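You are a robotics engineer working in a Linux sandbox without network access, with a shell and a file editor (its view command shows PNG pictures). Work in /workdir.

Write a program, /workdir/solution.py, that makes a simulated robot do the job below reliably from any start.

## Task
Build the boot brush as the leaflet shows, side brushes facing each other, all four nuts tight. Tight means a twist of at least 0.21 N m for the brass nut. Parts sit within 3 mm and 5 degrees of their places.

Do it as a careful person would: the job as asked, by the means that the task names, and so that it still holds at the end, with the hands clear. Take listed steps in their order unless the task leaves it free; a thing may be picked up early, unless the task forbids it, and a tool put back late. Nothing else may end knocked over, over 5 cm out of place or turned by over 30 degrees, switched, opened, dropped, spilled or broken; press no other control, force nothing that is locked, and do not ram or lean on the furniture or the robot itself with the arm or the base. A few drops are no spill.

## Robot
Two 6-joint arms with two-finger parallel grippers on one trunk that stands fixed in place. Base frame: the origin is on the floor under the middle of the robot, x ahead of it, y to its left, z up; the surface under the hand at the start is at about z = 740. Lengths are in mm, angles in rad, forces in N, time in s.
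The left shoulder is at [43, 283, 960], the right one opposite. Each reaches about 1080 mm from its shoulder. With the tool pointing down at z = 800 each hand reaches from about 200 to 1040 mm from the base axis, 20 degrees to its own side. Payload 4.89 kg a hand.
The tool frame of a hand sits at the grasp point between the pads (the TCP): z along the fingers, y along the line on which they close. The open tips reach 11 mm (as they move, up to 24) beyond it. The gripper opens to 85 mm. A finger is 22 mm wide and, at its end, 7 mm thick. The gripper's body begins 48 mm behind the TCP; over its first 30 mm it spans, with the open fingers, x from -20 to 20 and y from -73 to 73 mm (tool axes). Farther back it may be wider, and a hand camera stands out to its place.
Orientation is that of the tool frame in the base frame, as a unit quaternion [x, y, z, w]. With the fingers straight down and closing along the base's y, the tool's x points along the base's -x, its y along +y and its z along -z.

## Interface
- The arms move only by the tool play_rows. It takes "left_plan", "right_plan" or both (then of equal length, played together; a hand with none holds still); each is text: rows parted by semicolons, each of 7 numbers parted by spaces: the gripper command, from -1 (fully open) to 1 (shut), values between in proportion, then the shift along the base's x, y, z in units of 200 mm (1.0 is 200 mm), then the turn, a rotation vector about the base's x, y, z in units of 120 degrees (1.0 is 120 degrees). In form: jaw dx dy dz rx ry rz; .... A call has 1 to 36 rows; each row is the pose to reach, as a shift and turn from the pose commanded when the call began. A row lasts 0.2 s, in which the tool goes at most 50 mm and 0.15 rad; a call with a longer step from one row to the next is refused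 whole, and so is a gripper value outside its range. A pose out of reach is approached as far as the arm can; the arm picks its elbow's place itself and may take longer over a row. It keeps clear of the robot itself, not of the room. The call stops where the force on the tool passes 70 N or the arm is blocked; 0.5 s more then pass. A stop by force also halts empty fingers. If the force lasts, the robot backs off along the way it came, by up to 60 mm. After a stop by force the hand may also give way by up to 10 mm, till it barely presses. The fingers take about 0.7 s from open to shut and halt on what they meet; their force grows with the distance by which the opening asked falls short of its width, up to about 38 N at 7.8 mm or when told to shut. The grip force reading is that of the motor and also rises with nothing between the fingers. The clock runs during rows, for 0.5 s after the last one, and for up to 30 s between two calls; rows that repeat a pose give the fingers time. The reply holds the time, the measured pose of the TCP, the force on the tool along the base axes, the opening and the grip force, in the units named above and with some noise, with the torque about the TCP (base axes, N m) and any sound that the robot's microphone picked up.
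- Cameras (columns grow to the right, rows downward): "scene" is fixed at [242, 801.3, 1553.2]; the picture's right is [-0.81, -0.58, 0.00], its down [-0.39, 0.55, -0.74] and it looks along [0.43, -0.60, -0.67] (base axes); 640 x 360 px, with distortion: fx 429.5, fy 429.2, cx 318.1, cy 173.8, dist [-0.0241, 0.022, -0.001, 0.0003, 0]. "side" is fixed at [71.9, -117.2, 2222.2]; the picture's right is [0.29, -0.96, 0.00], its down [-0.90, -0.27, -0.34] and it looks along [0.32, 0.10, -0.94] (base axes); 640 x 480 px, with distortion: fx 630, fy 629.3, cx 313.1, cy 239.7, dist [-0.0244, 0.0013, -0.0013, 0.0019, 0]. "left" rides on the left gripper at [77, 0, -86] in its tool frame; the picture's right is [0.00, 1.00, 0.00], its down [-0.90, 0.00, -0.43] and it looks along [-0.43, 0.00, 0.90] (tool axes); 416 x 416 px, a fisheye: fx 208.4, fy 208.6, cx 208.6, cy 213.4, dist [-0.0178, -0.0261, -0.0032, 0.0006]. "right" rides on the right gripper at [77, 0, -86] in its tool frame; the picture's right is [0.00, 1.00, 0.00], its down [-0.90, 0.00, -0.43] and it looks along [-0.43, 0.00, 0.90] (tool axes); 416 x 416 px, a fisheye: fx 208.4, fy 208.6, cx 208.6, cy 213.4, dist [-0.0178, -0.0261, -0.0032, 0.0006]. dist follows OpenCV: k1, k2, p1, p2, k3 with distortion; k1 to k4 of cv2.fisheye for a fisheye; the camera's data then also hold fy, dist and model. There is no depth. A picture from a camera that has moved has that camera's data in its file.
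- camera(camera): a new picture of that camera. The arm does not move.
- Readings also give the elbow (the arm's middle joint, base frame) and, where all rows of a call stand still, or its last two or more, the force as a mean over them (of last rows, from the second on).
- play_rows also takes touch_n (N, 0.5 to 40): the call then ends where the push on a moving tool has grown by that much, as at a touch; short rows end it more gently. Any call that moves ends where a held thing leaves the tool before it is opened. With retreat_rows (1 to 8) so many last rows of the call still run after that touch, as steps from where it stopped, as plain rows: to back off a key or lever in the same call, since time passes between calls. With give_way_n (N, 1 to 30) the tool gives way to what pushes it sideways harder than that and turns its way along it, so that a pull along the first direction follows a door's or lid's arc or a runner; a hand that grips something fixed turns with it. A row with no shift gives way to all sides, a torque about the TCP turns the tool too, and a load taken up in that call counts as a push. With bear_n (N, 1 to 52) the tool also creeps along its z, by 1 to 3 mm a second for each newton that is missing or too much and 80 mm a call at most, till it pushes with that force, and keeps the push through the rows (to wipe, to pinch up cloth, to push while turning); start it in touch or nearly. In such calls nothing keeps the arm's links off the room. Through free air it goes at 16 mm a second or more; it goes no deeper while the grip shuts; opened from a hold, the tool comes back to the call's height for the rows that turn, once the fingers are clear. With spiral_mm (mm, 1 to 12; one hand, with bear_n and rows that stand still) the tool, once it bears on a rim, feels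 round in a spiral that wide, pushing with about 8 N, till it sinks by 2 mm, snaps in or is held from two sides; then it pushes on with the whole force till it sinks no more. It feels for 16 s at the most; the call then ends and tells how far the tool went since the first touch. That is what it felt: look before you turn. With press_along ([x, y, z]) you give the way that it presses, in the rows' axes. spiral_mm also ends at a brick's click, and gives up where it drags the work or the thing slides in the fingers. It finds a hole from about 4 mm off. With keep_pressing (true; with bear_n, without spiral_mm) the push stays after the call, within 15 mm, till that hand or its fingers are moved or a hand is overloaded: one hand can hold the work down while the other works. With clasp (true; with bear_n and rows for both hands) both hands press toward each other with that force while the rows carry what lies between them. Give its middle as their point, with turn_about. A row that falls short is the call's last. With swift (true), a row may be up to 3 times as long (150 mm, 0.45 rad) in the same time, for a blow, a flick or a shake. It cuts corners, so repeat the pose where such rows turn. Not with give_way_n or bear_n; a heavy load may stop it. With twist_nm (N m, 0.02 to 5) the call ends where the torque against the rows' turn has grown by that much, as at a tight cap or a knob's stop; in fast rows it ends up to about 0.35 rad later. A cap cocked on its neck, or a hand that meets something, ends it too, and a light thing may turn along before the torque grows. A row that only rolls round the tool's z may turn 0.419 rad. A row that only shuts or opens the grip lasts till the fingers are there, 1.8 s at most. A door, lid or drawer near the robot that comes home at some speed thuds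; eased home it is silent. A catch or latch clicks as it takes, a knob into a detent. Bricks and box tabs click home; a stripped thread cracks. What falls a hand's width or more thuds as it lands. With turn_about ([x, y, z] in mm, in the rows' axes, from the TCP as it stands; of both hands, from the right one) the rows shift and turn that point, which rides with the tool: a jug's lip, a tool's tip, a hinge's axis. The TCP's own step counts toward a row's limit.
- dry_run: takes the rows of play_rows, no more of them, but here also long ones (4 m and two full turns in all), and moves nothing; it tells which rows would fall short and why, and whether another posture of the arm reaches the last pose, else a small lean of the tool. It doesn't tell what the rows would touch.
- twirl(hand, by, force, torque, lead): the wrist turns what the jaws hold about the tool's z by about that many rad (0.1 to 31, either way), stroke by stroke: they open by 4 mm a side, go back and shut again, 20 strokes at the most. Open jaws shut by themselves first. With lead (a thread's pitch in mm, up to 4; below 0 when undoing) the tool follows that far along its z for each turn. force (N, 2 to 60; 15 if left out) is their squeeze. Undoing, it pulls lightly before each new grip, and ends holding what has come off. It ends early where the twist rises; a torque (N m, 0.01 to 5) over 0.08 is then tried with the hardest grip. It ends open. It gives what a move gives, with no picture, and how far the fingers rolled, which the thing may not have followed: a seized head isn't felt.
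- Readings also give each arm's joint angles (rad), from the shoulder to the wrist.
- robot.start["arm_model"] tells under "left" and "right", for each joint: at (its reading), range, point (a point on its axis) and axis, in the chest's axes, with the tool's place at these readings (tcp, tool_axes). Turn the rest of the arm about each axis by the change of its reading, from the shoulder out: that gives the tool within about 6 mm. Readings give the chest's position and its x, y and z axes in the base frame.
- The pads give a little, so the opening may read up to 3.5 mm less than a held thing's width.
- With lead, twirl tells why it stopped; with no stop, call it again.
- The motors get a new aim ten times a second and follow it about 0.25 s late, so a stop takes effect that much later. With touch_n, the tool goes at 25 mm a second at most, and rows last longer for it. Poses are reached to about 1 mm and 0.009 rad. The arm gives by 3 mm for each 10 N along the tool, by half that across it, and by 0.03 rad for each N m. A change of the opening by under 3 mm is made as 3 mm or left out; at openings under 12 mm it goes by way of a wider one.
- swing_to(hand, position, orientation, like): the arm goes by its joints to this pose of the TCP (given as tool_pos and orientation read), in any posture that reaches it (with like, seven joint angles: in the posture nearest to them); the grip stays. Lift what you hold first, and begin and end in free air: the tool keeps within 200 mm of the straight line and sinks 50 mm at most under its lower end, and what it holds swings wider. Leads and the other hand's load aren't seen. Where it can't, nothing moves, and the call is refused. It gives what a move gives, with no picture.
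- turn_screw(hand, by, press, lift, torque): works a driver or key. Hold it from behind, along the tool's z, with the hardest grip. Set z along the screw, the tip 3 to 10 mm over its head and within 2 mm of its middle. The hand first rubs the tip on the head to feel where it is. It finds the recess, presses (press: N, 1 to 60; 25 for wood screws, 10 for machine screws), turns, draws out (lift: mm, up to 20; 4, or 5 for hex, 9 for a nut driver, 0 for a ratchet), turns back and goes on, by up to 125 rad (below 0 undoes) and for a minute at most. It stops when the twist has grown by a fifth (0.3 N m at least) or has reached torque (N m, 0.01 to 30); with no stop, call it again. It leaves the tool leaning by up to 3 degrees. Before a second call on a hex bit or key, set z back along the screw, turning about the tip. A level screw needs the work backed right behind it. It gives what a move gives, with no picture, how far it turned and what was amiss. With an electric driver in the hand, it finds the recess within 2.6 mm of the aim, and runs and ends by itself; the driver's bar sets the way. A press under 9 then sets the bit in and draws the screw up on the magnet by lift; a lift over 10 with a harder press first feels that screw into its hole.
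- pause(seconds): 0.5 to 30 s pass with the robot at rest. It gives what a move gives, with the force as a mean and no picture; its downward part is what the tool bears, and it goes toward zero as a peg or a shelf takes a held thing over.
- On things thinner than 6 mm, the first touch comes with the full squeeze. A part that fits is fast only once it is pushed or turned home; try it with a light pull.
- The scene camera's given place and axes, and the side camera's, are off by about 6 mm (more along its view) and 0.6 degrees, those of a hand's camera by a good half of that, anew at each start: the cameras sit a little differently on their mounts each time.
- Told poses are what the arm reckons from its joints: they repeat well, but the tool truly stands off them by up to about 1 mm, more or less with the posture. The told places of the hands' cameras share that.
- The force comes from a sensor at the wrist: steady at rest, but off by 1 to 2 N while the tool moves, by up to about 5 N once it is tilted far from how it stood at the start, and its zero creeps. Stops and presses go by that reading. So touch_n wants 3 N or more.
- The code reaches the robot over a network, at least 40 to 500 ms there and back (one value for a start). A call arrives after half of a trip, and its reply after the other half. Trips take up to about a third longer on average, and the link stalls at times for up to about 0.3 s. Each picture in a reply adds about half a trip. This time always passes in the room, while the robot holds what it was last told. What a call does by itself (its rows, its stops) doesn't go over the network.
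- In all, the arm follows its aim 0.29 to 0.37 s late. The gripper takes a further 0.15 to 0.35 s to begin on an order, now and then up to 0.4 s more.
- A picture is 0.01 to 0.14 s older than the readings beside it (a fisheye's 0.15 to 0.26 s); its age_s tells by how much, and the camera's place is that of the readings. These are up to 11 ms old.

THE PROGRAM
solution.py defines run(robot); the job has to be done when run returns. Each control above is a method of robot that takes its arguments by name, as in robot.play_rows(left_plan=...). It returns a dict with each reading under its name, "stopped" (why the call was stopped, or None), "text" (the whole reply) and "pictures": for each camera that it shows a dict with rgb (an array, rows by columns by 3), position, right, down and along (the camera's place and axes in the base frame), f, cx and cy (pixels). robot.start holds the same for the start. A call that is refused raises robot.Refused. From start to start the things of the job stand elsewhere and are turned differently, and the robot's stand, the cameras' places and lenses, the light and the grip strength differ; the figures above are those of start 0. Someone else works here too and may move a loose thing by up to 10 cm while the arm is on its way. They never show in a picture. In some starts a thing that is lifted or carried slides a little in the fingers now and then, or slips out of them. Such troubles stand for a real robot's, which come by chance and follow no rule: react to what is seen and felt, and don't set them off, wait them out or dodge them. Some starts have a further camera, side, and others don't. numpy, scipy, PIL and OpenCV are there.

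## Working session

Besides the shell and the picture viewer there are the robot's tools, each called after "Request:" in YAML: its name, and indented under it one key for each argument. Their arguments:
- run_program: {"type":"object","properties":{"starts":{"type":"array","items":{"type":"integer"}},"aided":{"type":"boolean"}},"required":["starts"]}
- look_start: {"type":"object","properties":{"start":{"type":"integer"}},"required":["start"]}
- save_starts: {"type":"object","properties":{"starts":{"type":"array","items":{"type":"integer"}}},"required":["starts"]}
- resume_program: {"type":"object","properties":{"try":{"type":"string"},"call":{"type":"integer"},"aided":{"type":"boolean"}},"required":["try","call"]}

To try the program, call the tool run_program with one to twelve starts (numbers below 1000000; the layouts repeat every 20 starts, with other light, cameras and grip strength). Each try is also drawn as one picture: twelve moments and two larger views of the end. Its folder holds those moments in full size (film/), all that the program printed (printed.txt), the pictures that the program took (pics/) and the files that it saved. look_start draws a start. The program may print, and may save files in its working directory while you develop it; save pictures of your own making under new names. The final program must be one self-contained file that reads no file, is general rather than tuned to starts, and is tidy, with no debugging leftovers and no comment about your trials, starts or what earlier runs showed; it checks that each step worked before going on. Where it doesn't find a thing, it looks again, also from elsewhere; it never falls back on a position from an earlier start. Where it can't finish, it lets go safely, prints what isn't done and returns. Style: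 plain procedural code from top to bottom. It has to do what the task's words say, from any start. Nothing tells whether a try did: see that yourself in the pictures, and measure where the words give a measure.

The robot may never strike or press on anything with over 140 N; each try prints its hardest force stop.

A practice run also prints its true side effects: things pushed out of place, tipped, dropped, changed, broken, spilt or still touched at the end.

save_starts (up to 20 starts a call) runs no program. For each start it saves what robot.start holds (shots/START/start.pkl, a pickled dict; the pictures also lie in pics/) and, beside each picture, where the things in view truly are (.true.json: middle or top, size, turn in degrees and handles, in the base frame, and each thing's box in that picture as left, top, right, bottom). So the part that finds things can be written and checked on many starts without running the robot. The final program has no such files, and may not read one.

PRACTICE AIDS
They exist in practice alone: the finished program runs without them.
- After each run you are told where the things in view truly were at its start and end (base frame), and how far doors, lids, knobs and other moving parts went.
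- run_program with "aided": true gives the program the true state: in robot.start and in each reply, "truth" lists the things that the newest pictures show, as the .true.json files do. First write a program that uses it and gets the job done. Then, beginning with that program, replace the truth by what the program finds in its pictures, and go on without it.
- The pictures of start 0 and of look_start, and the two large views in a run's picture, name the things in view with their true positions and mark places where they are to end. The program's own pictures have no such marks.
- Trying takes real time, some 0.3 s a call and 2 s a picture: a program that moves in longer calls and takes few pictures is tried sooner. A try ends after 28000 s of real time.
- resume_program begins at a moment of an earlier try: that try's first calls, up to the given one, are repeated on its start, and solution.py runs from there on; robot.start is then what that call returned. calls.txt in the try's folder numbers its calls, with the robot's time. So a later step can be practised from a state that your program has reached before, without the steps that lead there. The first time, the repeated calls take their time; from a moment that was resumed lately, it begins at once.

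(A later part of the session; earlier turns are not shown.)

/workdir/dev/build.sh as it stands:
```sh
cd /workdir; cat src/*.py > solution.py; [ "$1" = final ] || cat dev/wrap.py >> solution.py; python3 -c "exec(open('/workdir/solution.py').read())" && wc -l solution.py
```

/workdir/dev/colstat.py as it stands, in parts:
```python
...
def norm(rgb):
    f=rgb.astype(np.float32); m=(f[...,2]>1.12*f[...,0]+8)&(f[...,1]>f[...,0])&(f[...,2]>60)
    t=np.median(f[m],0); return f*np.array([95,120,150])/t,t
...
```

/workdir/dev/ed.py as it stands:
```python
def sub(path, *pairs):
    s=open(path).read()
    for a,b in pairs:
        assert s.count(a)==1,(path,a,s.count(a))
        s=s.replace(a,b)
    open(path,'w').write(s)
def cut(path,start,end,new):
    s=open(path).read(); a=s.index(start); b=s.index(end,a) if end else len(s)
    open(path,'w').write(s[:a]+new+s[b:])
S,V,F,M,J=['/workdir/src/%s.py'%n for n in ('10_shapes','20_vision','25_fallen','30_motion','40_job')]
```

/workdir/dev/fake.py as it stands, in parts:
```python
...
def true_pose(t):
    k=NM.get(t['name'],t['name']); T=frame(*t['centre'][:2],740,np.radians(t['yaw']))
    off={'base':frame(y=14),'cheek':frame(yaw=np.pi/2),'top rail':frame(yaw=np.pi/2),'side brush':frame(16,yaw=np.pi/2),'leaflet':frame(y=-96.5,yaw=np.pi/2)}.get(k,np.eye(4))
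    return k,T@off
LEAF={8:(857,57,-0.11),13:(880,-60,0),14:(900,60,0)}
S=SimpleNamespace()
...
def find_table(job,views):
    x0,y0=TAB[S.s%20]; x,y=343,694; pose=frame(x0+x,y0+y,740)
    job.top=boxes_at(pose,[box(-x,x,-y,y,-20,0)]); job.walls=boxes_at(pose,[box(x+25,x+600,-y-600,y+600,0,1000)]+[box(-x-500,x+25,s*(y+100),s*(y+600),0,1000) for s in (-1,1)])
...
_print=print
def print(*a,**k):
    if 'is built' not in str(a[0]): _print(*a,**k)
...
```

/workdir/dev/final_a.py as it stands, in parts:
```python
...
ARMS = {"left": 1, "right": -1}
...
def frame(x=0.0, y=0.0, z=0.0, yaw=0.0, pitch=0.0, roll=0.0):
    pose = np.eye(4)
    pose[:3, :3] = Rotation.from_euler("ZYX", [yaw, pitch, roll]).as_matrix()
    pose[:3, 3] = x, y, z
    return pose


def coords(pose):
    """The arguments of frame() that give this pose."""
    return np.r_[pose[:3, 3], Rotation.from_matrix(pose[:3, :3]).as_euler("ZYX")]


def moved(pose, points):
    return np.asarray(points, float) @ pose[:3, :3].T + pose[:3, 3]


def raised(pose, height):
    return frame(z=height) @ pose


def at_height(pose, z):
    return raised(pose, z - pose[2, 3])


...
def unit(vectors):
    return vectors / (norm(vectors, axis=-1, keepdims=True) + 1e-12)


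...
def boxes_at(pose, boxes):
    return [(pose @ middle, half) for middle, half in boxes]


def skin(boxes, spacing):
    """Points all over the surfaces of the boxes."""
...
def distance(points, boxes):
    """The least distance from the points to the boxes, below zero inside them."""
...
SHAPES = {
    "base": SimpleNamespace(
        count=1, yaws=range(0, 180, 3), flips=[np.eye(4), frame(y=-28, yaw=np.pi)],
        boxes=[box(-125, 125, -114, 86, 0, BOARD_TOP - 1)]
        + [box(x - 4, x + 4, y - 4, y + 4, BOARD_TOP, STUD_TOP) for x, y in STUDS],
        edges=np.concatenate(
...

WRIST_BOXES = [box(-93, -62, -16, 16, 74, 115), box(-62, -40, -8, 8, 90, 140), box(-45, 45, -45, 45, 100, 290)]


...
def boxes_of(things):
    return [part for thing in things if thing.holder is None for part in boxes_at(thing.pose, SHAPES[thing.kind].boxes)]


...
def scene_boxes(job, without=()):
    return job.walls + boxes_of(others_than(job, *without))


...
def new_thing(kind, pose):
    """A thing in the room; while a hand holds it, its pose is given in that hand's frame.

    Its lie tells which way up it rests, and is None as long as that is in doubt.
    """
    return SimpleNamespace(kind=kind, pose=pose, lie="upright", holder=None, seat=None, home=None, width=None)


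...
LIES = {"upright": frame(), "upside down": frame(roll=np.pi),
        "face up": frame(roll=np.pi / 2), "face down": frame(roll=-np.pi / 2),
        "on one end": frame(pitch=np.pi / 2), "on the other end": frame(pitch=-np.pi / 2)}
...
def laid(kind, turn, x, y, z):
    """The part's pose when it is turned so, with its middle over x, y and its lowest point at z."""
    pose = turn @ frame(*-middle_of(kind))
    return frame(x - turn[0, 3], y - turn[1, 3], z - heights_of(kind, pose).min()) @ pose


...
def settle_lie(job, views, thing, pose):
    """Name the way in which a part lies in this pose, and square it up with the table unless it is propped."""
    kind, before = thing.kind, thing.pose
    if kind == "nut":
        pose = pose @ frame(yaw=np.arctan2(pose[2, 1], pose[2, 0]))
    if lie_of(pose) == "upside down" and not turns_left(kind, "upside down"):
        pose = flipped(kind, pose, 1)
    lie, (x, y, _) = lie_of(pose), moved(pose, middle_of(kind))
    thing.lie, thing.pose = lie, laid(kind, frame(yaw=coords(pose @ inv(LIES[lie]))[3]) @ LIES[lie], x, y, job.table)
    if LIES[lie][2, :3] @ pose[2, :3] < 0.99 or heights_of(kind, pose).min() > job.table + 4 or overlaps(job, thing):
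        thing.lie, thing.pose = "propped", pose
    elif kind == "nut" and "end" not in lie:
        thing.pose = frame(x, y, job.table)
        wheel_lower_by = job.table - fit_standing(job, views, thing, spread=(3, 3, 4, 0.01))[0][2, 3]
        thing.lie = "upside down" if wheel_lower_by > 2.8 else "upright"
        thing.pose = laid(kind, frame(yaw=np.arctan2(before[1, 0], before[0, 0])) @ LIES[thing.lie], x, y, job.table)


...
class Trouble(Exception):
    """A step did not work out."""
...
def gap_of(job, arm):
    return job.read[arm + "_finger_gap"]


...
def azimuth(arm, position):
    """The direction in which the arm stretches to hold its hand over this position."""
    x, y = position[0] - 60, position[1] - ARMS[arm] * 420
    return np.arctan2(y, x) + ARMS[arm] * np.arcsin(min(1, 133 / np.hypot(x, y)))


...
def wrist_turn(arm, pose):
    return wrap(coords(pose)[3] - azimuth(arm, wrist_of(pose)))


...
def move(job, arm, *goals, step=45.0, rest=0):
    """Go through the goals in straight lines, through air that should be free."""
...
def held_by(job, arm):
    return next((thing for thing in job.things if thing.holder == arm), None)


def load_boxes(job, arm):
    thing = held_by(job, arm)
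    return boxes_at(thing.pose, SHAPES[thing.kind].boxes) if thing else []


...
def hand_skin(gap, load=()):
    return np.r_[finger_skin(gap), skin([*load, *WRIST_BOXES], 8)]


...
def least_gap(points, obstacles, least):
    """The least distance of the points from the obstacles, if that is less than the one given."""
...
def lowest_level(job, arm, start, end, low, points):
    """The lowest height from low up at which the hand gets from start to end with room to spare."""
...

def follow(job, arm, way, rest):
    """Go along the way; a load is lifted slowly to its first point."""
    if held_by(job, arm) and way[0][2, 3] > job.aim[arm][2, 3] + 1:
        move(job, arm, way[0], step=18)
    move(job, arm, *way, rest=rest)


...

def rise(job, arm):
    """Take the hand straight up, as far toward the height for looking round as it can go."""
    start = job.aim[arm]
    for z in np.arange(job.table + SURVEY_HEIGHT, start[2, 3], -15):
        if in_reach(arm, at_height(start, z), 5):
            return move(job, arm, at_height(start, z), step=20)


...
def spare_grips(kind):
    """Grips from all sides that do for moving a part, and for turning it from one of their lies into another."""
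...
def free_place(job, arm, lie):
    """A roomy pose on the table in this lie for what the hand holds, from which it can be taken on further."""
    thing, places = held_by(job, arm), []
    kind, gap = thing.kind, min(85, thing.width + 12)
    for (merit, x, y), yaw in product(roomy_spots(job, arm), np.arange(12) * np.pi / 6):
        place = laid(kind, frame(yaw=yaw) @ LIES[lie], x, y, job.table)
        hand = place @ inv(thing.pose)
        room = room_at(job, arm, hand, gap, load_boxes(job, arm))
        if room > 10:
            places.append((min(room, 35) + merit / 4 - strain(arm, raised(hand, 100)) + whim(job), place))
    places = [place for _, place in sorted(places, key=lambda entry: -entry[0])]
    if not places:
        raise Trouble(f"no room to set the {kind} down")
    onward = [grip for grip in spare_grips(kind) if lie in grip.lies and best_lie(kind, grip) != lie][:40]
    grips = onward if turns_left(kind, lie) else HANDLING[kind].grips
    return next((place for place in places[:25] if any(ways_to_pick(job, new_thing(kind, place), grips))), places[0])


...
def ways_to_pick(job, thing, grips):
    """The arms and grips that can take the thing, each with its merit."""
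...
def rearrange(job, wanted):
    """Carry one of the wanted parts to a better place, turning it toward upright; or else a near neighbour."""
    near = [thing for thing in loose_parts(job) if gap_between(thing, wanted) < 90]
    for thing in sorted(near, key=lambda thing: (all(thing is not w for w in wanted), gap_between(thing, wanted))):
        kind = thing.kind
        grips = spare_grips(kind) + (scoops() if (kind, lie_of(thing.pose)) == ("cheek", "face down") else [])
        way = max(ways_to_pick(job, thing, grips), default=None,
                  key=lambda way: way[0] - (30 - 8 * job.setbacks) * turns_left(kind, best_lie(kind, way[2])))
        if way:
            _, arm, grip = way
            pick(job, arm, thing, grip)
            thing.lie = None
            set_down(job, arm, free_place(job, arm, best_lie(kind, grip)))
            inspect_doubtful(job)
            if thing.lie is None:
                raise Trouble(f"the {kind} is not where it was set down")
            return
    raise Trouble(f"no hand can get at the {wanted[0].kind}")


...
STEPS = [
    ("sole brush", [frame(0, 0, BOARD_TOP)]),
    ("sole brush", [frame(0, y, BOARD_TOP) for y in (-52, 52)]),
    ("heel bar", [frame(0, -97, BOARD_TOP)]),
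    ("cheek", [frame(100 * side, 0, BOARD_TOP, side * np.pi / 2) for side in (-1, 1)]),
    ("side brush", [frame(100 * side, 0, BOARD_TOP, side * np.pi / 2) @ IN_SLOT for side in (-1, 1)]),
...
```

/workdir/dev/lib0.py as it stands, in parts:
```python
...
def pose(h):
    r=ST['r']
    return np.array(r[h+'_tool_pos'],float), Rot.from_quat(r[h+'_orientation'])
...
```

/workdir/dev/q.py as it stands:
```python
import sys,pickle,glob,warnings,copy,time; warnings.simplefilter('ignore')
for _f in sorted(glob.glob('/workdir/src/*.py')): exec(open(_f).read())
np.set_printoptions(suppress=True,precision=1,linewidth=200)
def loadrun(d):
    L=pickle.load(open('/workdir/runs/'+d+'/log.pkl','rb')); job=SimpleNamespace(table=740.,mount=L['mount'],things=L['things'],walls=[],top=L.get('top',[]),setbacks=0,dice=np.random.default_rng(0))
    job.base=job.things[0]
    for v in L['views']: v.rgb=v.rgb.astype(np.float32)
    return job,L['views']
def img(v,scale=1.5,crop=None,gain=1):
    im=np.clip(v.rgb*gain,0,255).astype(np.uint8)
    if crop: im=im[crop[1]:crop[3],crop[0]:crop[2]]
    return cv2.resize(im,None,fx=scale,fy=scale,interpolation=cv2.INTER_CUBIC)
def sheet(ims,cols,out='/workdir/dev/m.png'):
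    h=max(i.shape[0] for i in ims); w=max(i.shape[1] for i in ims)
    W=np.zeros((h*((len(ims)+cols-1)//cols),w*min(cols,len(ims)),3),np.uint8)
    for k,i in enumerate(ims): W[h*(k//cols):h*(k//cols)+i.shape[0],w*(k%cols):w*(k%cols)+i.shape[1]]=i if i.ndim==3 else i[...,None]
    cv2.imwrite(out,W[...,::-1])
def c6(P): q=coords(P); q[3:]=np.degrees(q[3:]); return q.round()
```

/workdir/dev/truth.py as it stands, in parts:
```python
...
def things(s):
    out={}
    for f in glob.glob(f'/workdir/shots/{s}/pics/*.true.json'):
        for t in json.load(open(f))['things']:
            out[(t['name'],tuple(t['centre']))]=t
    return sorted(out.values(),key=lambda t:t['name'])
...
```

```bash
cd /workdir && export OMP_NUM_THREADS=1; cat > /tmp/a.py <<'E'
exec(open('/workdir/dev/q.py').read())
job,V=loadrun('027_start67')
for vid,left in ((148,26.3),(167,18.6),(186,26.6),(205,18.8),(224,18.6),(243,0)):
    v=V[vid]; job.things=v.things; job.base=job.things[0]
    H=at_height(v.hand,740+26.5+left)
    print(vid,c6(H),'room',[round(least_gap(moved(at_height(H,766.5),hand_skin(44)),scene_boxes(job,[t for t in job.things if t.kind=='nut' and t.seat is None]),40),1)])
    for t in job.things:
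        if t.kind in('leaflet',) or (t.kind=='nut' and t.seat is None): continue
        pts=moved(inv(H),skin(boxes_at(t.pose,SHAPES[t.kind].boxes),2))
        r=np.hypot(pts[:,0],pts[:,1]); sel=(pts[:,2]>60)&(r<70)
        if sel.any():
            top=pts[sel][:,2].max(); q=pts[sel&(pts[:,2]>top-.5)]; k=np.hypot(q[:,0],q[:,1]).argmin(); print('    ',t.kind,q[k].round(),'r %.0f'%np.hypot(*q[k,:2]))
E
python3 /tmp/a.py
```

```text
148 [ 444. -234.  793.   45.   -0.   -0.] room [np.float64(7.2)]
     top rail [52. 16. 84.] r 54
     cheek [52. 16. 76.] r 54
     nut [61. 10. 98.] r 61
167 [ 444. -234.  785.   75.    0.   -0.] room [np.float64(7.7)]
     base [ 67. -20. 109.] r 70
     top rail [ 52. -13.  92.] r 54
     cheek [ 52. -12.  84.] r 54
     nut [ 57. -22. 106.] r 61
186 [ 445. -234.  793.   76.    0.   -0.] room [np.float64(6.5)]
     base [ 66. -21. 101.] r 69
     top rail [ 51. -13.  84.] r 53
     cheek [ 52. -13.  76.] r 53
     nut [ 56. -23.  98.] r 60
205 [ 444. -235.  785.   48.    0.   -0.] room [np.float64(7.7)]
     base [ 69.  13. 109.] r 70
     top rail [52. 13. 92.] r 54
     cheek [53. 13. 84.] r 54
     nut [ 61.   7. 106.] r 61
224 [ 445. -234.  785.   74.    0.    0.] room [np.float64(7.9)]
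     base [ 67. -17. 109.] r 69
     top rail [ 52. -10.  92.] r 53
     cheek [ 52. -10.  84.] r 53
     nut [ 57. -19. 106.] r 60
243 [ 444. -235.  766.   39.    0.   -0.] room [np.float64(4.3)]
     base [ 65.  24. 128.] r 69
     top rail [ 49.  21. 111.] r 54
     cheek [ 49.  21. 103.] r 54
     nut [ 58.  16. 125.] r 60
```

```bash
cd /workdir && python3 -c "
import cv2,numpy as np,glob
from PIL import Image
a=cv2.imread('shots/7/pics/000_scene.png') if glob.glob('shots/7/pics/000_scene.png') else None
fs=sorted(glob.glob('runs/027_start67/film/*.png')); print(fs, cv2.imread(fs[0]).shape)
ims=[cv2.imread(f) for f in fs]
cv2.imwrite('dev/m.png',np.vstack([np.hstack([cv2.resize(ims[i],(800,450),interpolation=cv2.INTER_CUBIC) for i in r]) for r in ((0,3),(7,9))]))"
```

```text
['runs/027_start67/film/00_0s.png', 'runs/027_start67/film/01_63s.png', 'runs/027_start67/film/02_133s.png', 'runs/027_start67/film/03_215s.png', 'runs/027_start67/film/04_332s.png', 'runs/027_start67/film/05_519s.png', 'runs/027_start67/film/06_797s.png', 'runs/027_start67/film/07_994s.png', 'runs/027_start67/film/08_1264s.png', 'runs/027_start67/film/09_1640s.png', 'runs/027_start67/film/10_2041s.png', 'runs/027_start67/film/11_2470s.png'] (400, 640, 3)
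```

View /workdir/dev/m.png

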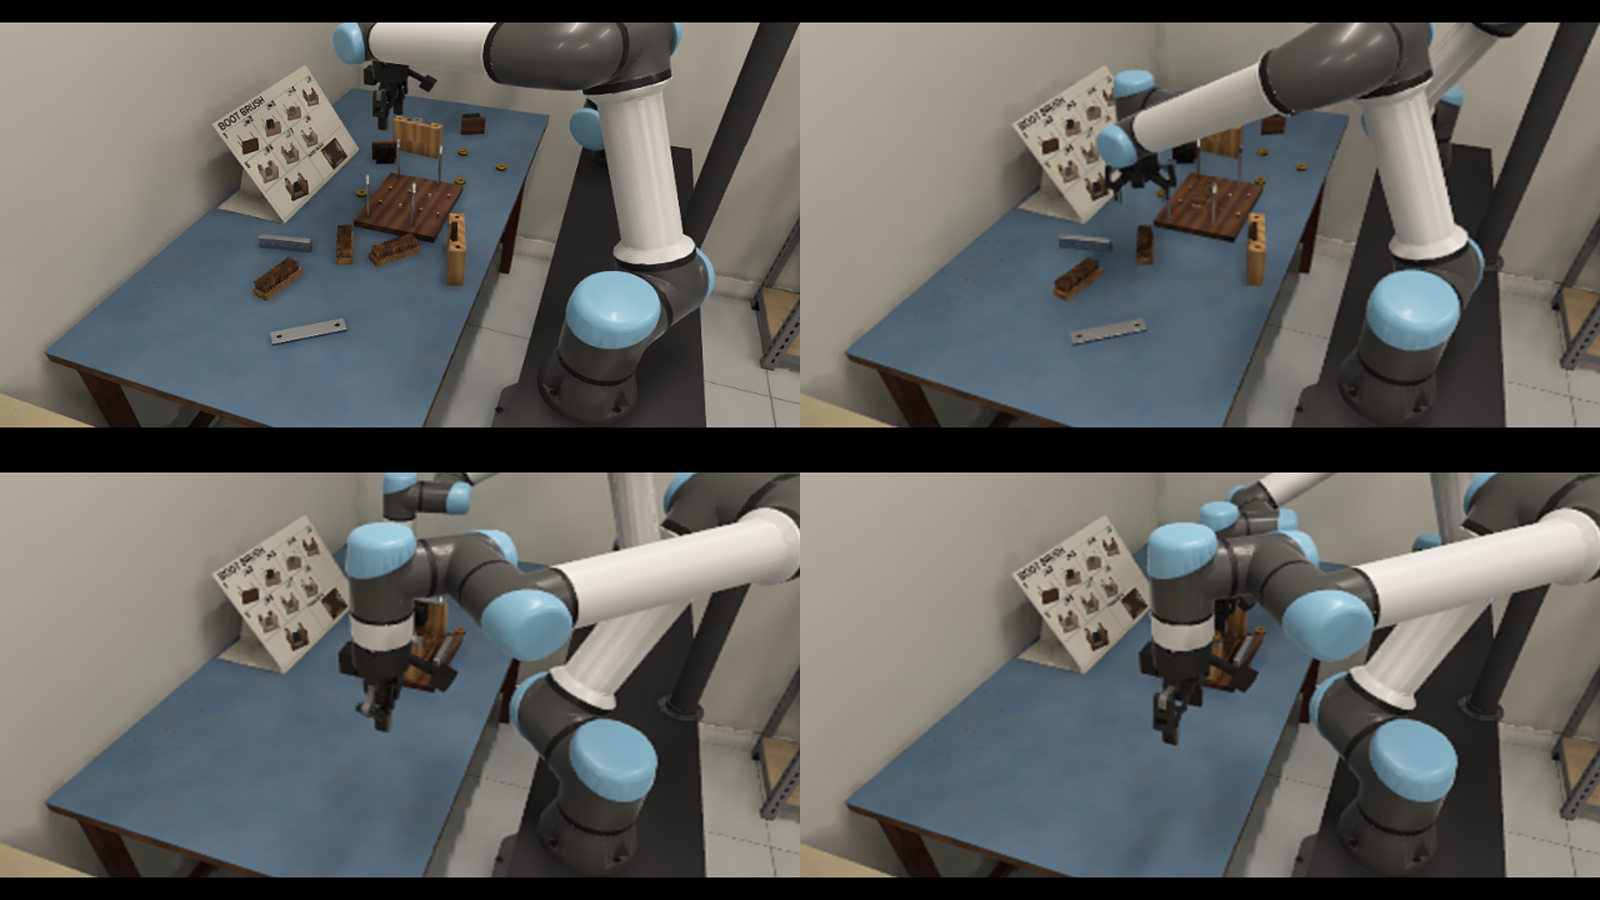

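```bash
cd /workdir && python3 -c "
import cv2,numpy as np,glob
out=[]
for s,i,box in ((67,7,(250,110,390,250)),(67,9,(250,110,390,250)),(67,0,(260,20,400,160)),(67,3,(220,90,360,230))):
    f=sorted(glob.glob('runs/027_start%d/film/*.png'%s))[i]; im=cv2.imread(f)[box[1]:box[3],box[0]:box[2]]
    im=(255*(im/255.)**.55).astype(np.uint8); out.append(cv2.resize(im,(480,480),interpolation=cv2.INTER_CUBIC))
cv2.imwrite('dev/m.png',np.hstack(out[:3]))"
```

```text
(no output)
```

View /workdir/dev/m.png

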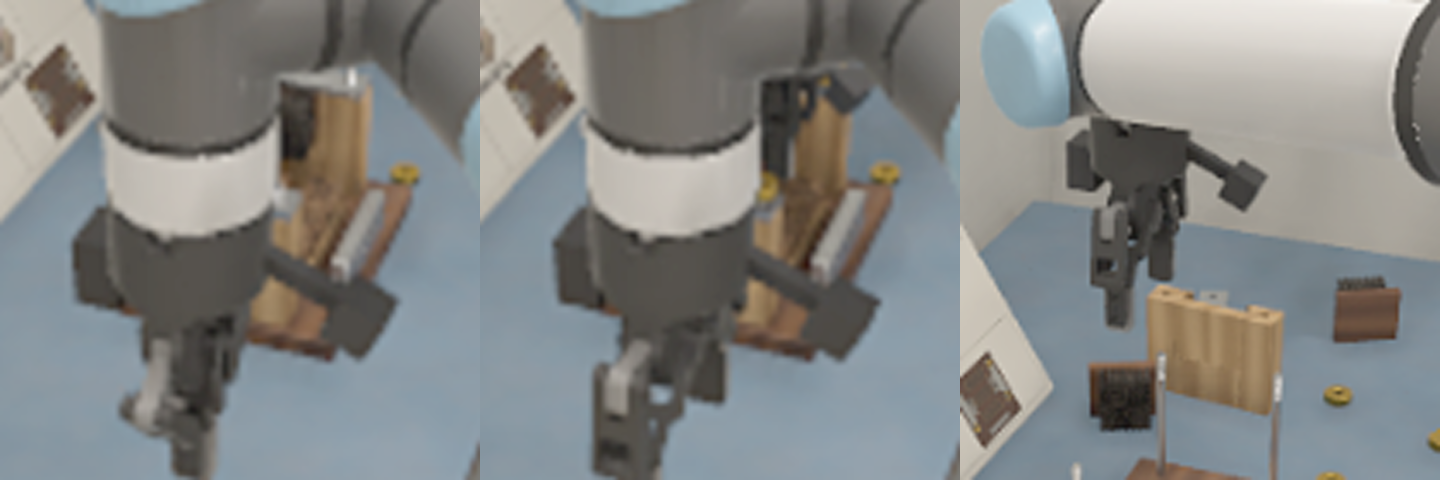

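```bash
cd /workdir && export OMP_NUM_THREADS=1; cat > /tmp/e.py <<'E'
exec(open('/workdir/dev/ed.py').read())
sub(S,('''WRIST_BOXES = [box(-93, -62, -16, 16, 74, 115), box(-62, -40, -8, 8, 90, 140), box(-45, 45, -45, 45, 100, 290)]
''','''# The camera, its bracket, the block opposite to it, and the round wrist.
WRIST_BOXES = [box(-93, -62, -16, 16, 74, 115), box(-62, -40, -8, 8, 90, 140), box(22, 54, -21, 21, 83, 130),
               *(box(-x, x, -y, y, 83, 290) for x, y in ((41, 20), (32, 32), (20, 41)))]
'''))
E
python3 /tmp/e.py; sh dev/build.sh; sed -n 1,14p dev/fake.py | cut -c1-250; sed -n 43,46p dev/fake.py | cut -c1-300
cat > dev/t_nutfall.py <<'E'
import sys,warnings; warnings.simplefilter('ignore')
ARG=sys.argv; exec(open('/workdir/dev/fake.py').read().split("if __name__=='__main__':")[0])
if len(ARG)>2: exec(ARG[2])
bad=[];n=0
for s in eval(ARG[1]):
    S.s=s; T=[true_pose(t) for t in things(s)]
    if s in LEAF: T.append(('leaflet',frame(*LEAF[s][:2],740,LEAF[s][2])))
    base=new_thing('base',[P for k,P in T if k=='base'][0])
    job=SimpleNamespace(table=740.,top=[],walls=[],base=base,things=[base],setbacks=0,dice=np.random.default_rng(0)); find_table(job,[])
    for kind,seats in STEPS[:-1]:
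        for seat in seats: t=new_thing(kind,base.pose@seat); t.seat=seat; job.things.append(t)
    job.things+=[new_thing(k,P) for k,P in T if k=='leaflet']; rng=np.random.default_rng(s)
    for k,P in T:
        if k!='nut': continue
        if distance(P[None,:3,3]+(0,0,10),scene_boxes(job))>110: n+=6; continue
        for rep in range(6):
            lie=['upright','upside down'][rep%2]; t=new_thing('nut',laid('nut',frame(yaw=rng.uniform(0,6))@LIES[lie],*(P[:2,3]+rng.normal(0,35,2)),740))
            while distance(skin(boxes_of([t]),4),scene_boxes(job))<0.5: t.pose[:2,3]+=unit(P[:2,3]-t.pose[:2,3])
            n+=1
            if not any(ways_to_pick(job,t,spare_grips('nut'))): bad.append((s,lie,moved(inv(base.pose),t.pose[:3,3])[:2].round().astype(int).tolist(),t.pose[:2,3].round().astype(int).tolist()))
_print(len(bad),'of',n); [_print(b) for b in bad]
E
(timeout 560 python3 dev/t_nutfall.py "range(20)" > /tmp/o1.txt 2>&1 &  timeout 560 python3 dev/t_nutfall.py "range(20)" "WRIST_BOXES[2:]=[box(-45,45,-45,45,100,290)]" > /tmp/o2.txt 2>&1; wait); cat /tmp/o1.txt; head -1 /tmp/o2.txt
```

```text
1800 solution.py
import sys,glob,time,pickle,traceback
for _f in sorted(glob.glob('/workdir/src/*.py')): exec(open(_f).read())
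sys.path.insert(0,'/workdir/dev'); from truth import things
np.set_printoptions(suppress=True,precision=1,linewidth=200)
NM={'boot brush base':'base','wooden cheek':'cheek','brass nut':'nut','boot brush leaflet':'leaflet'}
def true_pose(t):
    k=NM.get(t['name'],t['name']); T=frame(*t['centre'][:2],740,np.radians(t['yaw']))
    off={'base':frame(y=14),'cheek':frame(yaw=np.pi/2),'top rail':frame(yaw=np.pi/2),'side brush':frame(16,yaw=np.pi/2),'leaflet':frame(y=-96.5,yaw=np.pi/2)}.get(k,np.eye(4))
    return k,T@off
LEAF={8:(857,57,-0.11),13:(880,-60,0),14:(900,60,0)}
S=SimpleNamespace()
def setread(job,arm,P):
    job.read[arm+'_tool_pos']=list(P[:3,3]); job.read[arm+'_orientation']=list(Rotation.from_matrix(P[:3,:3]@np.diag([-1.,1,-1])).as_quat())
def play(job,arm,poses,**k):
def find_table(job,views):
    x0,y0=TAB[S.s%20]; x,y=343,694; pose=frame(x0+x,y0+y,740)
    job.top=boxes_at(pose,[box(-x,x,-y,y,-20,0)]); job.walls=boxes_at(pose,[box(x+25,x+600,-y-600,y+600,0,1000)]+[box(-x-500,x+25,s*(y+100),s*(y+600),0,1000) for s in (-1,1)])
_pick=pick
5 of 480
(9, 'upside down', [66, 101], [690, -36])
(14, 'upside down', [73, -129], [530, 11])
(15, 'upside down', [141, 19], [550, 15])
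(16, 'upside down', [140, -75], [514, 59])
(18, 'upside down', [-51, 101], [432, -45])
5 of 480
```

```bash
cd /workdir && export OMP_NUM_THREADS=1; cat > /tmp/e.py <<'E'
exec(open('/workdir/dev/ed.py').read())
sub(F,('''    kind, before = thing.kind, thing.pose
''','''    kind = thing.kind
'''),('''frame(yaw=np.arctan2(before[1, 0], before[0, 0])) @ LIES''','''frame(yaw=coords(job.base.pose)[3]) @ LIES'''))
E
python3 /tmp/e.py; sh dev/build.sh; sed -i 's/frame(yaw=rng.uniform(0,6))@LIES\[lie\]/frame(yaw=rng.uniform(0,6)*0+coords(base.pose)[3])@LIES[lie]/' dev/t_nutfall.py
sed "s/\['upright','upside down'\]\[rep%2\]/'on one end'/; s/rng.uniform(0,6)\*0/rng.uniform(0,6)/" dev/t_nutfall.py > /tmp/t2.py
(timeout 560 python3 dev/t_nutfall.py "range(20)" > /tmp/o1.txt 2>&1 &  timeout 560 python3 /tmp/t2.py "range(20)" > /tmp/o2.txt 2>&1; wait); cat /tmp/o1.txt; cat /tmp/o2.txt
```

```text
1800 solution.py
1 of 480
(9, 'upside down', [65, 101], [690, -35])
41 of 480
(0, 'on one end', [123, -133], [514, -34])
(2, 'on one end', [113, -134], [355, -33])
(4, 'on one end', [-37, 99], [598, -21])
(4, 'on one end', [-52, 96], [595, -6])
(4, 'on one end', [49, 101], [600, -107])
(4, 'on one end', [41, 95], [594, -99])
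(4, 'on one end', [3, 112], [611, -61])
(7, 'on one end', [45, 106], [645, -115])
(7, 'on one end', [8, 95], [634, -78])
(7, 'on one end', [97, 115], [654, -167])
(7, 'on one end', [57, 105], [644, -127])
(8, 'on one end', [-77, 99], [571, 27])
(8, 'on one end', [-109, 103], [567, -5])
(8, 'on one end', [-131, 93], [577, -27])
(9, 'on one end', [8, 99], [688, 22])
(9, 'on one end', [-4, 211], [800, 34])
(9, 'on one end', [189, 178], [767, -159])
(10, 'on one end', [195, 203], [741, -220])
(11, 'on one end', [-61, -134], [498, -52])
(12, 'on one end', [342, 241], [798, -281])
(12, 'on one end', [158, -81], [455, -138])
(13, 'on one end', [-38, 105], [792, -32])
(13, 'on one end', [-57, 166], [853, -15])
(13, 'on one end', [5, -129], [556, -67])
(13, 'on one end', [59, -131], [552, -121])
(13, 'on one end', [109, 191], [872, -182])
(13, 'on one end', [150, 179], [859, -223])
(13, 'on one end', [122, 188], [869, -195])
(14, 'on one end', [76, -129], [530, 8])
(14, 'on one end', [64, -126], [535, 20])
(15, 'on one end', [167, 16], [524, 16])
(15, 'on one end', [149, 66], [545, -32])
(15, 'on one end', [141, 10], [550, 24])
(15, 'on one end', [145, 13], [545, 20])
(16, 'on one end', [148, 86], [520, -102])
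(16, 'on one end', [145, -72], [509, 55])
(16, 'on one end', [132, -91], [521, 75])
(17, 'on one end', [140, -71], [471, -191])
(17, 'on one end', [-34, 125], [667, -17])
(18, 'on one end', [-56, 100], [434, -50])
(18, 'on one end', [-102, 114], [416, -95])
```

```bash
cd /workdir && awk -F'[][]' '$2>100 && $2<420' runs/027_start63/printed.txt | grep -v "twirl\|base True\|found\|fallen" | cut -c1-170 | head -60; grep -h "held sole" runs/027_start*/printed.txt | awk '{print $NF}' | sort -n | tr '\n' ' '
```

```text
[ 114] mount left 6 [564.75  70.34 739.82  77.92] [-2.06  1.73 -3.47  0.53  0.65 -0.07] 0.99
[ 114] PICK right sole brush upright [393. 233.] grip [ 8.  0. 28.] w 36 tilt 0 merit 0.0
[ 142]   fit sole brush v [24, 25, 26] d [ 0.15 -0.36  0.   -0.25] m 0.81
[ 142]   fit sole brush v [26] d [0.07 0.01 0.   0.04] m 0.79
[ 142]   fit sole brush v [24, 25, 26] d [0.01 0.   0.   0.  ] m 0.81
[ 151]   true [0.7 0.2 0.8] tilt 0
[ 151]   held sole brush v 27 d -0.71 gap 36.0
[ 153] PLACE right sole brush [ 0.  0. 24.  0.]
[ 158]   true [1.1 0.5 0.7] tilt 1
[ 161]   true [1.3 0.2 0.4] tilt 1
[ 163]   true [0.6 0.2 0.4] tilt 1
[ 163]   fit base v [28, 29, 30] d [-0.04 -0.17  0.03  0.04] m 0.99
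[ 163]   fit base v [30] d [-0.    0.05  0.01 -0.06] m 0.97
[ 172]   true [  0.9   0.3 -20.9] tilt 0
[ 172]   fit base v [28, 29, 30, 31] d [-0.03  0.01  0.05  0.  ] m 0.97
[ 172]   probes 0
[ 172] STOCK
[ 183]   lower set_down left 26.7 calls 2
[ 186] SET DOWN sole brush upright [393. 233.]
[ 232] PICK right sole brush upright [393. 233.] grip [ 8.  0. 28.] w 36 tilt 0 merit 0.0
[ 246]   fit sole brush v [44, 45, 46] d [ 0.21 -0.11  0.   -0.12] m 0.80
[ 246]   fit sole brush v [46] d [0.14 0.13 0.   0.3 ] m 0.73
[ 246]   fit sole brush v [44, 45, 46] d [-0. -0.  0.  0.] m 0.80
[ 256]   true [0.3 0.2 0.8] tilt 0
[ 256]   held sole brush v 47 d 0.57 gap 36.0
[ 258] STOCK
[ 264]   lower set_down left 29.7 calls 2
[ 267] SET DOWN sole brush upright [394. 234.]
[ 312] lost sole brush None [393.62 233.6 ]
[ 343] LIE sole brush upright
[ 343] PICK left sole brush upright [392. 233.] grip [-8.  0. 28.] w 36 tilt 0 merit 0.0
[ 357]   fit sole brush v [65, 66, 67] d [-0.07 -0.61 -0.   -0.75] m 0.73
[ 357]   fit sole brush v [67] d [-0.05  0.01  0.   -0.03] m 0.64
[ 357]   fit sole brush v [65, 66, 67] d [ 0.  0. -0. -0.] m 0.73
[ 370]   true [0.2 0.4 0.8] tilt 0
[ 370]   held sole brush v 68 d -0.08 gap 36.0
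[ 372] PLACE left sole brush [ 0.  0. 24.  0.]
[ 377]   true [-0.2  0.4  0.4] tilt 0
[ 379]   true [-0.  -0.2 -0.2] tilt 0
[ 381]   true [ 0.1 -0.4  0.5] tilt 0
[ 381]   fit base v [69, 70, 71] d [ 0.   -0.14 -0.02 -0.02] m 0.95
[ 381]   fit base v [71] d [-0.1  -0.1  -0.01  0.02] m 0.97
[ 391]   true [0.6 0.2 0.1] tilt 0
[ 391]   fit base v [69, 70, 71, 72] d [-0.03 -0.   -0.04  0.01] m 0.93
[ 401]   probes 1 (-0.0 0.0 0.1 n4)>-6.2
[ 405]   lower press_home left 3.4 calls 2
[ 414]   lower press_home left 4.2 calls 2
[ 416] PICK left sole brush upright [418. 402.] grip [ 8.  0. 28.] w 36 tilt 0 merit 0.0
35.8 35.8 35.8 35.9 35.9 35.9 36.0 36.0 36.0 36.0 36.0 36.0 36.0 36.0 36.0 36.0 36.0 36.0 36.0 36.0 36.0 36.0 36.0 36.0 36.0 36.0 36.0 36.0 36.0 36.0 36.0 36.0 36.0 36.0 36.0 36.0 36.1 36.1 36.1 
```

```bash
cd /workdir && export OMP_NUM_THREADS=1; (timeout 560 python3 dev/fake.py - 0 1 2 3 4 5 6 7 8 9 > /tmp/o1.txt 2>&1 & timeout 560 python3 dev/fake.py - 10 11 12 13 14 15 16 17 18 19 > /tmp/o2.txt 2>&1; wait); cut -c1-220 /tmp/o1.txt /tmp/o2.txt
```

```text
0 None lllllrlrrllrlr rows 2572 8s [] []
1 None llllrlrrrlrrrr rows 2490 8s [] []
2 None rllllrlrrlllrr rows 2509 8s [] []
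3 None rllllrlrlrlrlr rows 2688 8s [] []
4 None llllrllrrlrrrr rows 2449 8s [] []
5 None lllllrrllllrrr rows 2485 8s [] []
6 None lllllrrlrlrlrl rows 2579 8s [] []
7 None rlllrrrrlrrrrl rows 2545 8s ['nut room 4'] []
8 None lllllrrllrlrrl rows 2594 8s ['nut room 4'] []
9 None lllllrrrlrrrrl rows 2490 8s [] []
10 None rrllrlrrrlrlrr rows 2609 8s [] []
11 None llllrlrrrllrrr rows 2452 8s [] []
12 None llllrlrrrlrrrl rows 2425 7s [] []
13 None rlllrlrrrlrrrr rows 2540 8s ['side brush room 6', 'nut room 5'] []
14 None lllllrrllrrlrrl rows 2721 10s ['SET top rail [ 755. -350.]'] []
15 None lllllrlrrrlrrlr rows 2704 23s ['SET cheek [505. 275.]', 'nut room 5'] []
16 None lllllrrrlrlllr rows 2487 9s [] []
17 None llrlrlrrlrlrrlrl rows 2989 27s ['SET side brush [591.1 192. ]', 'SET nut [455. 225.]'] []
18 None lllllrrllrlrlr rows 2565 11s ['sole brush room 5', 'heel bar room 5'] []
19 None llllrlrlllllrrr rows 2668 20s ['heel bar room 3', 'SET side brush [505. 259.]'] []
```

```bash
cd /workdir && export OMP_NUM_THREADS=1; (timeout 570 python3 dev/fake.py 1 0 1 2 3 4 5 6 7 8 9 10 11 12 13 14 15 16 17 18 19 > /tmp/o1.txt 2>&1 & timeout 570 python3 dev/fake2.py 1 "range(0,20,3)" > /tmp/o2.txt 2>&1; wait); cut -c1-200 /tmp/o1.txt; cut -c1-400 /tmp/o2.txt
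```

```text
0 1 lllllrrlrlllrr rows 2459 10s [] []
1 1 lrllrlrrrlrrrr rows 2555 10s [] []
2 1 llllllrrrlrrlr rows 2523 12s [] []
3 1 rllllrrrrllrlr rows 2507 11s [] []
4 1 llllrrrrrlrrrl rows 2438 11s [] []
5 1 rlllrlrlrllrrr rows 2546 10s [] []
6 1 lllllrlrrllrrl rows 2592 11s [] []
7 1 lrllrrrrrlrrrrr rows 2742 25s ['SET nut [430. 200.]'] []
8 1 llllllrrllrllrr rows 2716 17s ['SET sole brush [505. 250.]'] []
9 1 lllllrrrllrrrr rows 2473 12s ['sole brush room 4', 'side brush room 2'] []
10 1 lllllrrrlrrlrr rows 2495 10s [] []
11 1 llllllrlrlrlrrll rows 2898 23s ['SET sole brush [480. 300.]', 'SET heel bar [530. 300.]'] []
12 1 lllllrlrrlrrrrrr rows 2864 31s ['SET heel bar [430. 275.]', 'SET nut [ 630. -200.]'] []
13 1 rlrlrlrrrlrrrr rows 2619 10s [] []
14 1 lllllrrllrrlrlr rows 2756 14s ['SET top rail [ 605. -250.]'] []
15 1 lllllrlrlrlrlrl rows 2758 29s ['SET cheek [505. 275.]'] []
16 1 lllllrrrlrrrlr rows 2475 9s [] []
17 1 rrllrrrrlrrlrr rows 2473 10s [] []
18 1 rllllrlrlrrlrr rows 2640 10s [] []
19 1 llllrlrlllrllr rows 2555 10s [] []
0 ["sole brush/face up: ['[782. 355. 791.] [35. 45.  0.] st781 wt0.4 -> [498. 571. 896.] [ 30. -45.   0.] st198 wt-0.2', 'no clear way for the left hand[748. 306.]', 'sole>face up']", "sole brush/upside down: ['sole>upside down', 'sole>end', 'sole>upright']", "side brush/face up: ['side>face up', 'side>upside down']"] max 18s [] 5
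3 ["cheek/face up: ['chee>face up', 'chee>upright']", "side brush/face down: ['side>face down', 'side>upside down']"] max 13s [] 3
6 ["nut/on one end: ['side>upright', 'nut>end', 'nut>upright']"] max 16s [] 4
9 ["nut/on one end: ['nut>end', 'nut>upright']"] max 9s [] 3
12 ["side brush/face up: ['side>face up', 'side>upside down']", "nut/upside down: ['nut>upside down', 'nut>end', 'nut>upright']", "nut/on one end: ['nut>end', 'nut>upright']"] max 15s [] 4
15 ["cheek/face up: ['chee>face up', '[ 802. -356.  808.] [-30.  37.  -0.] st782 wt-0.4 -> [ 535. -298.  863.] [ 60. -53.   0.] st261 wt1.5', 'no clear way for the right hand[ 745. -264.]', 'chee>face up']"] max 12s [] 4
18 ["nut/upside down: ['nut>end', 'nut>end', 'nut>upright']"] max 15s [] 4
```

```bash
cd /workdir && export OMP_NUM_THREADS=1; cat > /tmp/e.py <<'E'
exec(open('/workdir/dev/ed.py').read())
cut(M,'def follow(job, arm, way, rest):','def rise(job, arm):','''def route(job, arm, goal):
    """A clear way up, across and down to the goal, if need be by a place nearer to the robot; or None."""
    start, points = job.aim[arm], hand_skin(gap_of(job, arm), load_boxes(job, arm))
    if norm((goal - start)[:2]) < 1.5:
        return [goal]
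    z = lowest_level(job, arm, start, goal, max(start[2, 3], goal[2, 3]), points)
    if z:
        return [at_height(start, z), at_height(goal, z), goal]
    for x, y in product((650, 500, 380), (start[1, 3], goal[1, 3], ARMS[arm] * 250)):
        hub = frame(x, y, 0, azimuth(arm, (x, y)) + (wrist_turn(arm, start) + wrist_turn(arm, goal)) / 2)
        z = lowest_level(job, arm, start, hub, start[2, 3], points)
        then = z and lowest_level(job, arm, hub, goal, goal[2, 3], points)
        if then:
            return [at_height(start, z), at_height(hub, z), at_height(hub, then), at_height(goal, then), goal]
    return None


def travel(job, arm, goal, rest=0):
    """Go to the goal by a clear way; a load is first lifted slowly."""
    way = route(job, arm, goal)
    if way is None:
        raise Trouble(f"no clear way for the {arm} hand")
    if held_by(job, arm) and len(way) > 1 and way[0][2, 3] > job.aim[arm][2, 3] + 1:
        move(job, arm, way[0], step=18)
    move(job, arm, *way, rest=rest)


''')
sub(J,('''    return next((place for place in places[:25] if any(ways_to_pick(job, new_thing(kind, place), grips))), places[0])
''','''    for place in places[:25]:
        above = raised(place @ inv(thing.pose), 45)
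        if any(ways_to_pick(job, new_thing(kind, place), grips)) and route(job, arm, above):
            return place
    return places[0]
'''))
E
python3 /tmp/e.py; sh dev/build.sh; (timeout 570 python3 dev/fake2.py 1 "[0,15,1,4,7]" > /tmp/o1.txt 2>&1 & timeout 570 python3 dev/fake2.py 2 "range(1,20,3)" > /tmp/o2.txt 2>&1; wait); cut -c1-400 /tmp/o1.txt; cut -c1-400 /tmp/o2.txt
```

```text
1805 solution.py
0 ["sole brush/face up: ['[782. 355. 791.] [35. 45.  0.] st781 wt0.4 -> [498. 571. 896.] [ 30. -45.   0.] st198 wt-0.2', 'no clear way for the left hand[748. 306.]', 'sole>face up']", "sole brush/upside down: ['sole>upside down', 'sole>end', 'sole>upright']", "side brush/face up: ['side>face up', 'side>upside down']"] max 28s [] 5
15 ["cheek/face up: ['chee>face up', 'chee>upright']"] max 11s [] 4
1 ["nut/upside down: ['nut>upside down', 'nut>end', 'nut>upright']", "nut/on one end: ['nut>end', 'nut>upright']"] max 11s [] 5
4 ["side brush/face up: ['side>face up', 'side>upright']", "side brush/face down: ['side>face down', 'side>upright']", "nut/upside down: ['nut>upside down', 'nut>end', 'nut>upright']"] max 14s [] 3
7 ["sole brush/upside down: ['sole>upside down', 'sole>end', 'sole>upright']", "heel bar/face down: ['heel>face down', 'heel>end', 'heel>upright']", "side brush/face up: ['side>face up', 'side>upright']"] max 14s [] 4
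1 ["side brush/face up: ['side>face up', 'side>upside down']", "nut/on one end: ['nut>end', 'nut>upright']"] max 18s [] 4
4 ["heel bar/face down: ['heel>face down', 'heel>end', 'heel>upright']", "nut/on one end: ['nut>end', 'nut>upright']"] max 14s [] 3
7 ["nut/upside down: ['nut>upside down', 'nut>face up', 'nut>upright']", "nut/on one end: ['nut>end', 'nut>upright']"] max 13s [] 4
10 ["sole brush/upside down: ['sole>upside down', 'sole>end', 'sole>upright']", "nut/on one end: ['nut>end', 'nut>upright']"] max 14s [] 4
13 ["side brush/face up: ['side>face up', 'side>upright']", "nut/on one end: ['nut>end', 'nut>upright']"] max 11s [] 5
16 ["heel bar/face down: ['heel>face down', 'heel>end', 'heel>upright']", "side brush/face up: ['side>face up', 'side>upright']", "nut/on one end: ['side>upright', 'nut>end', 'nut>upright']"] max 15s [] 4
19 ["heel bar/face down: ['heel>face down', 'heel>end', 'heel>upright']", "nut/on one end: ['nut>end', 'nut>upright']"] max 11s [] 4
```

```bash
cd /workdir && export OMP_NUM_THREADS=1; sed -i 's/if held_by(job, arm) and len(way) > 1 and way/if held_by(job, arm) and way/' src/30_motion.py; sh dev/build.sh; timeout 200 python3 dev/fake.py - 7 17
```

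```text
1805 solution.py
7 None rlllrrrrlrrrrl rows 2545 9s ['nut room 4'] []
17 None llrlrlrrlrlrrlrl rows 2989 30s ['SET side brush [591.1 192. ]', 'SET nut [455. 225.]'] []
```

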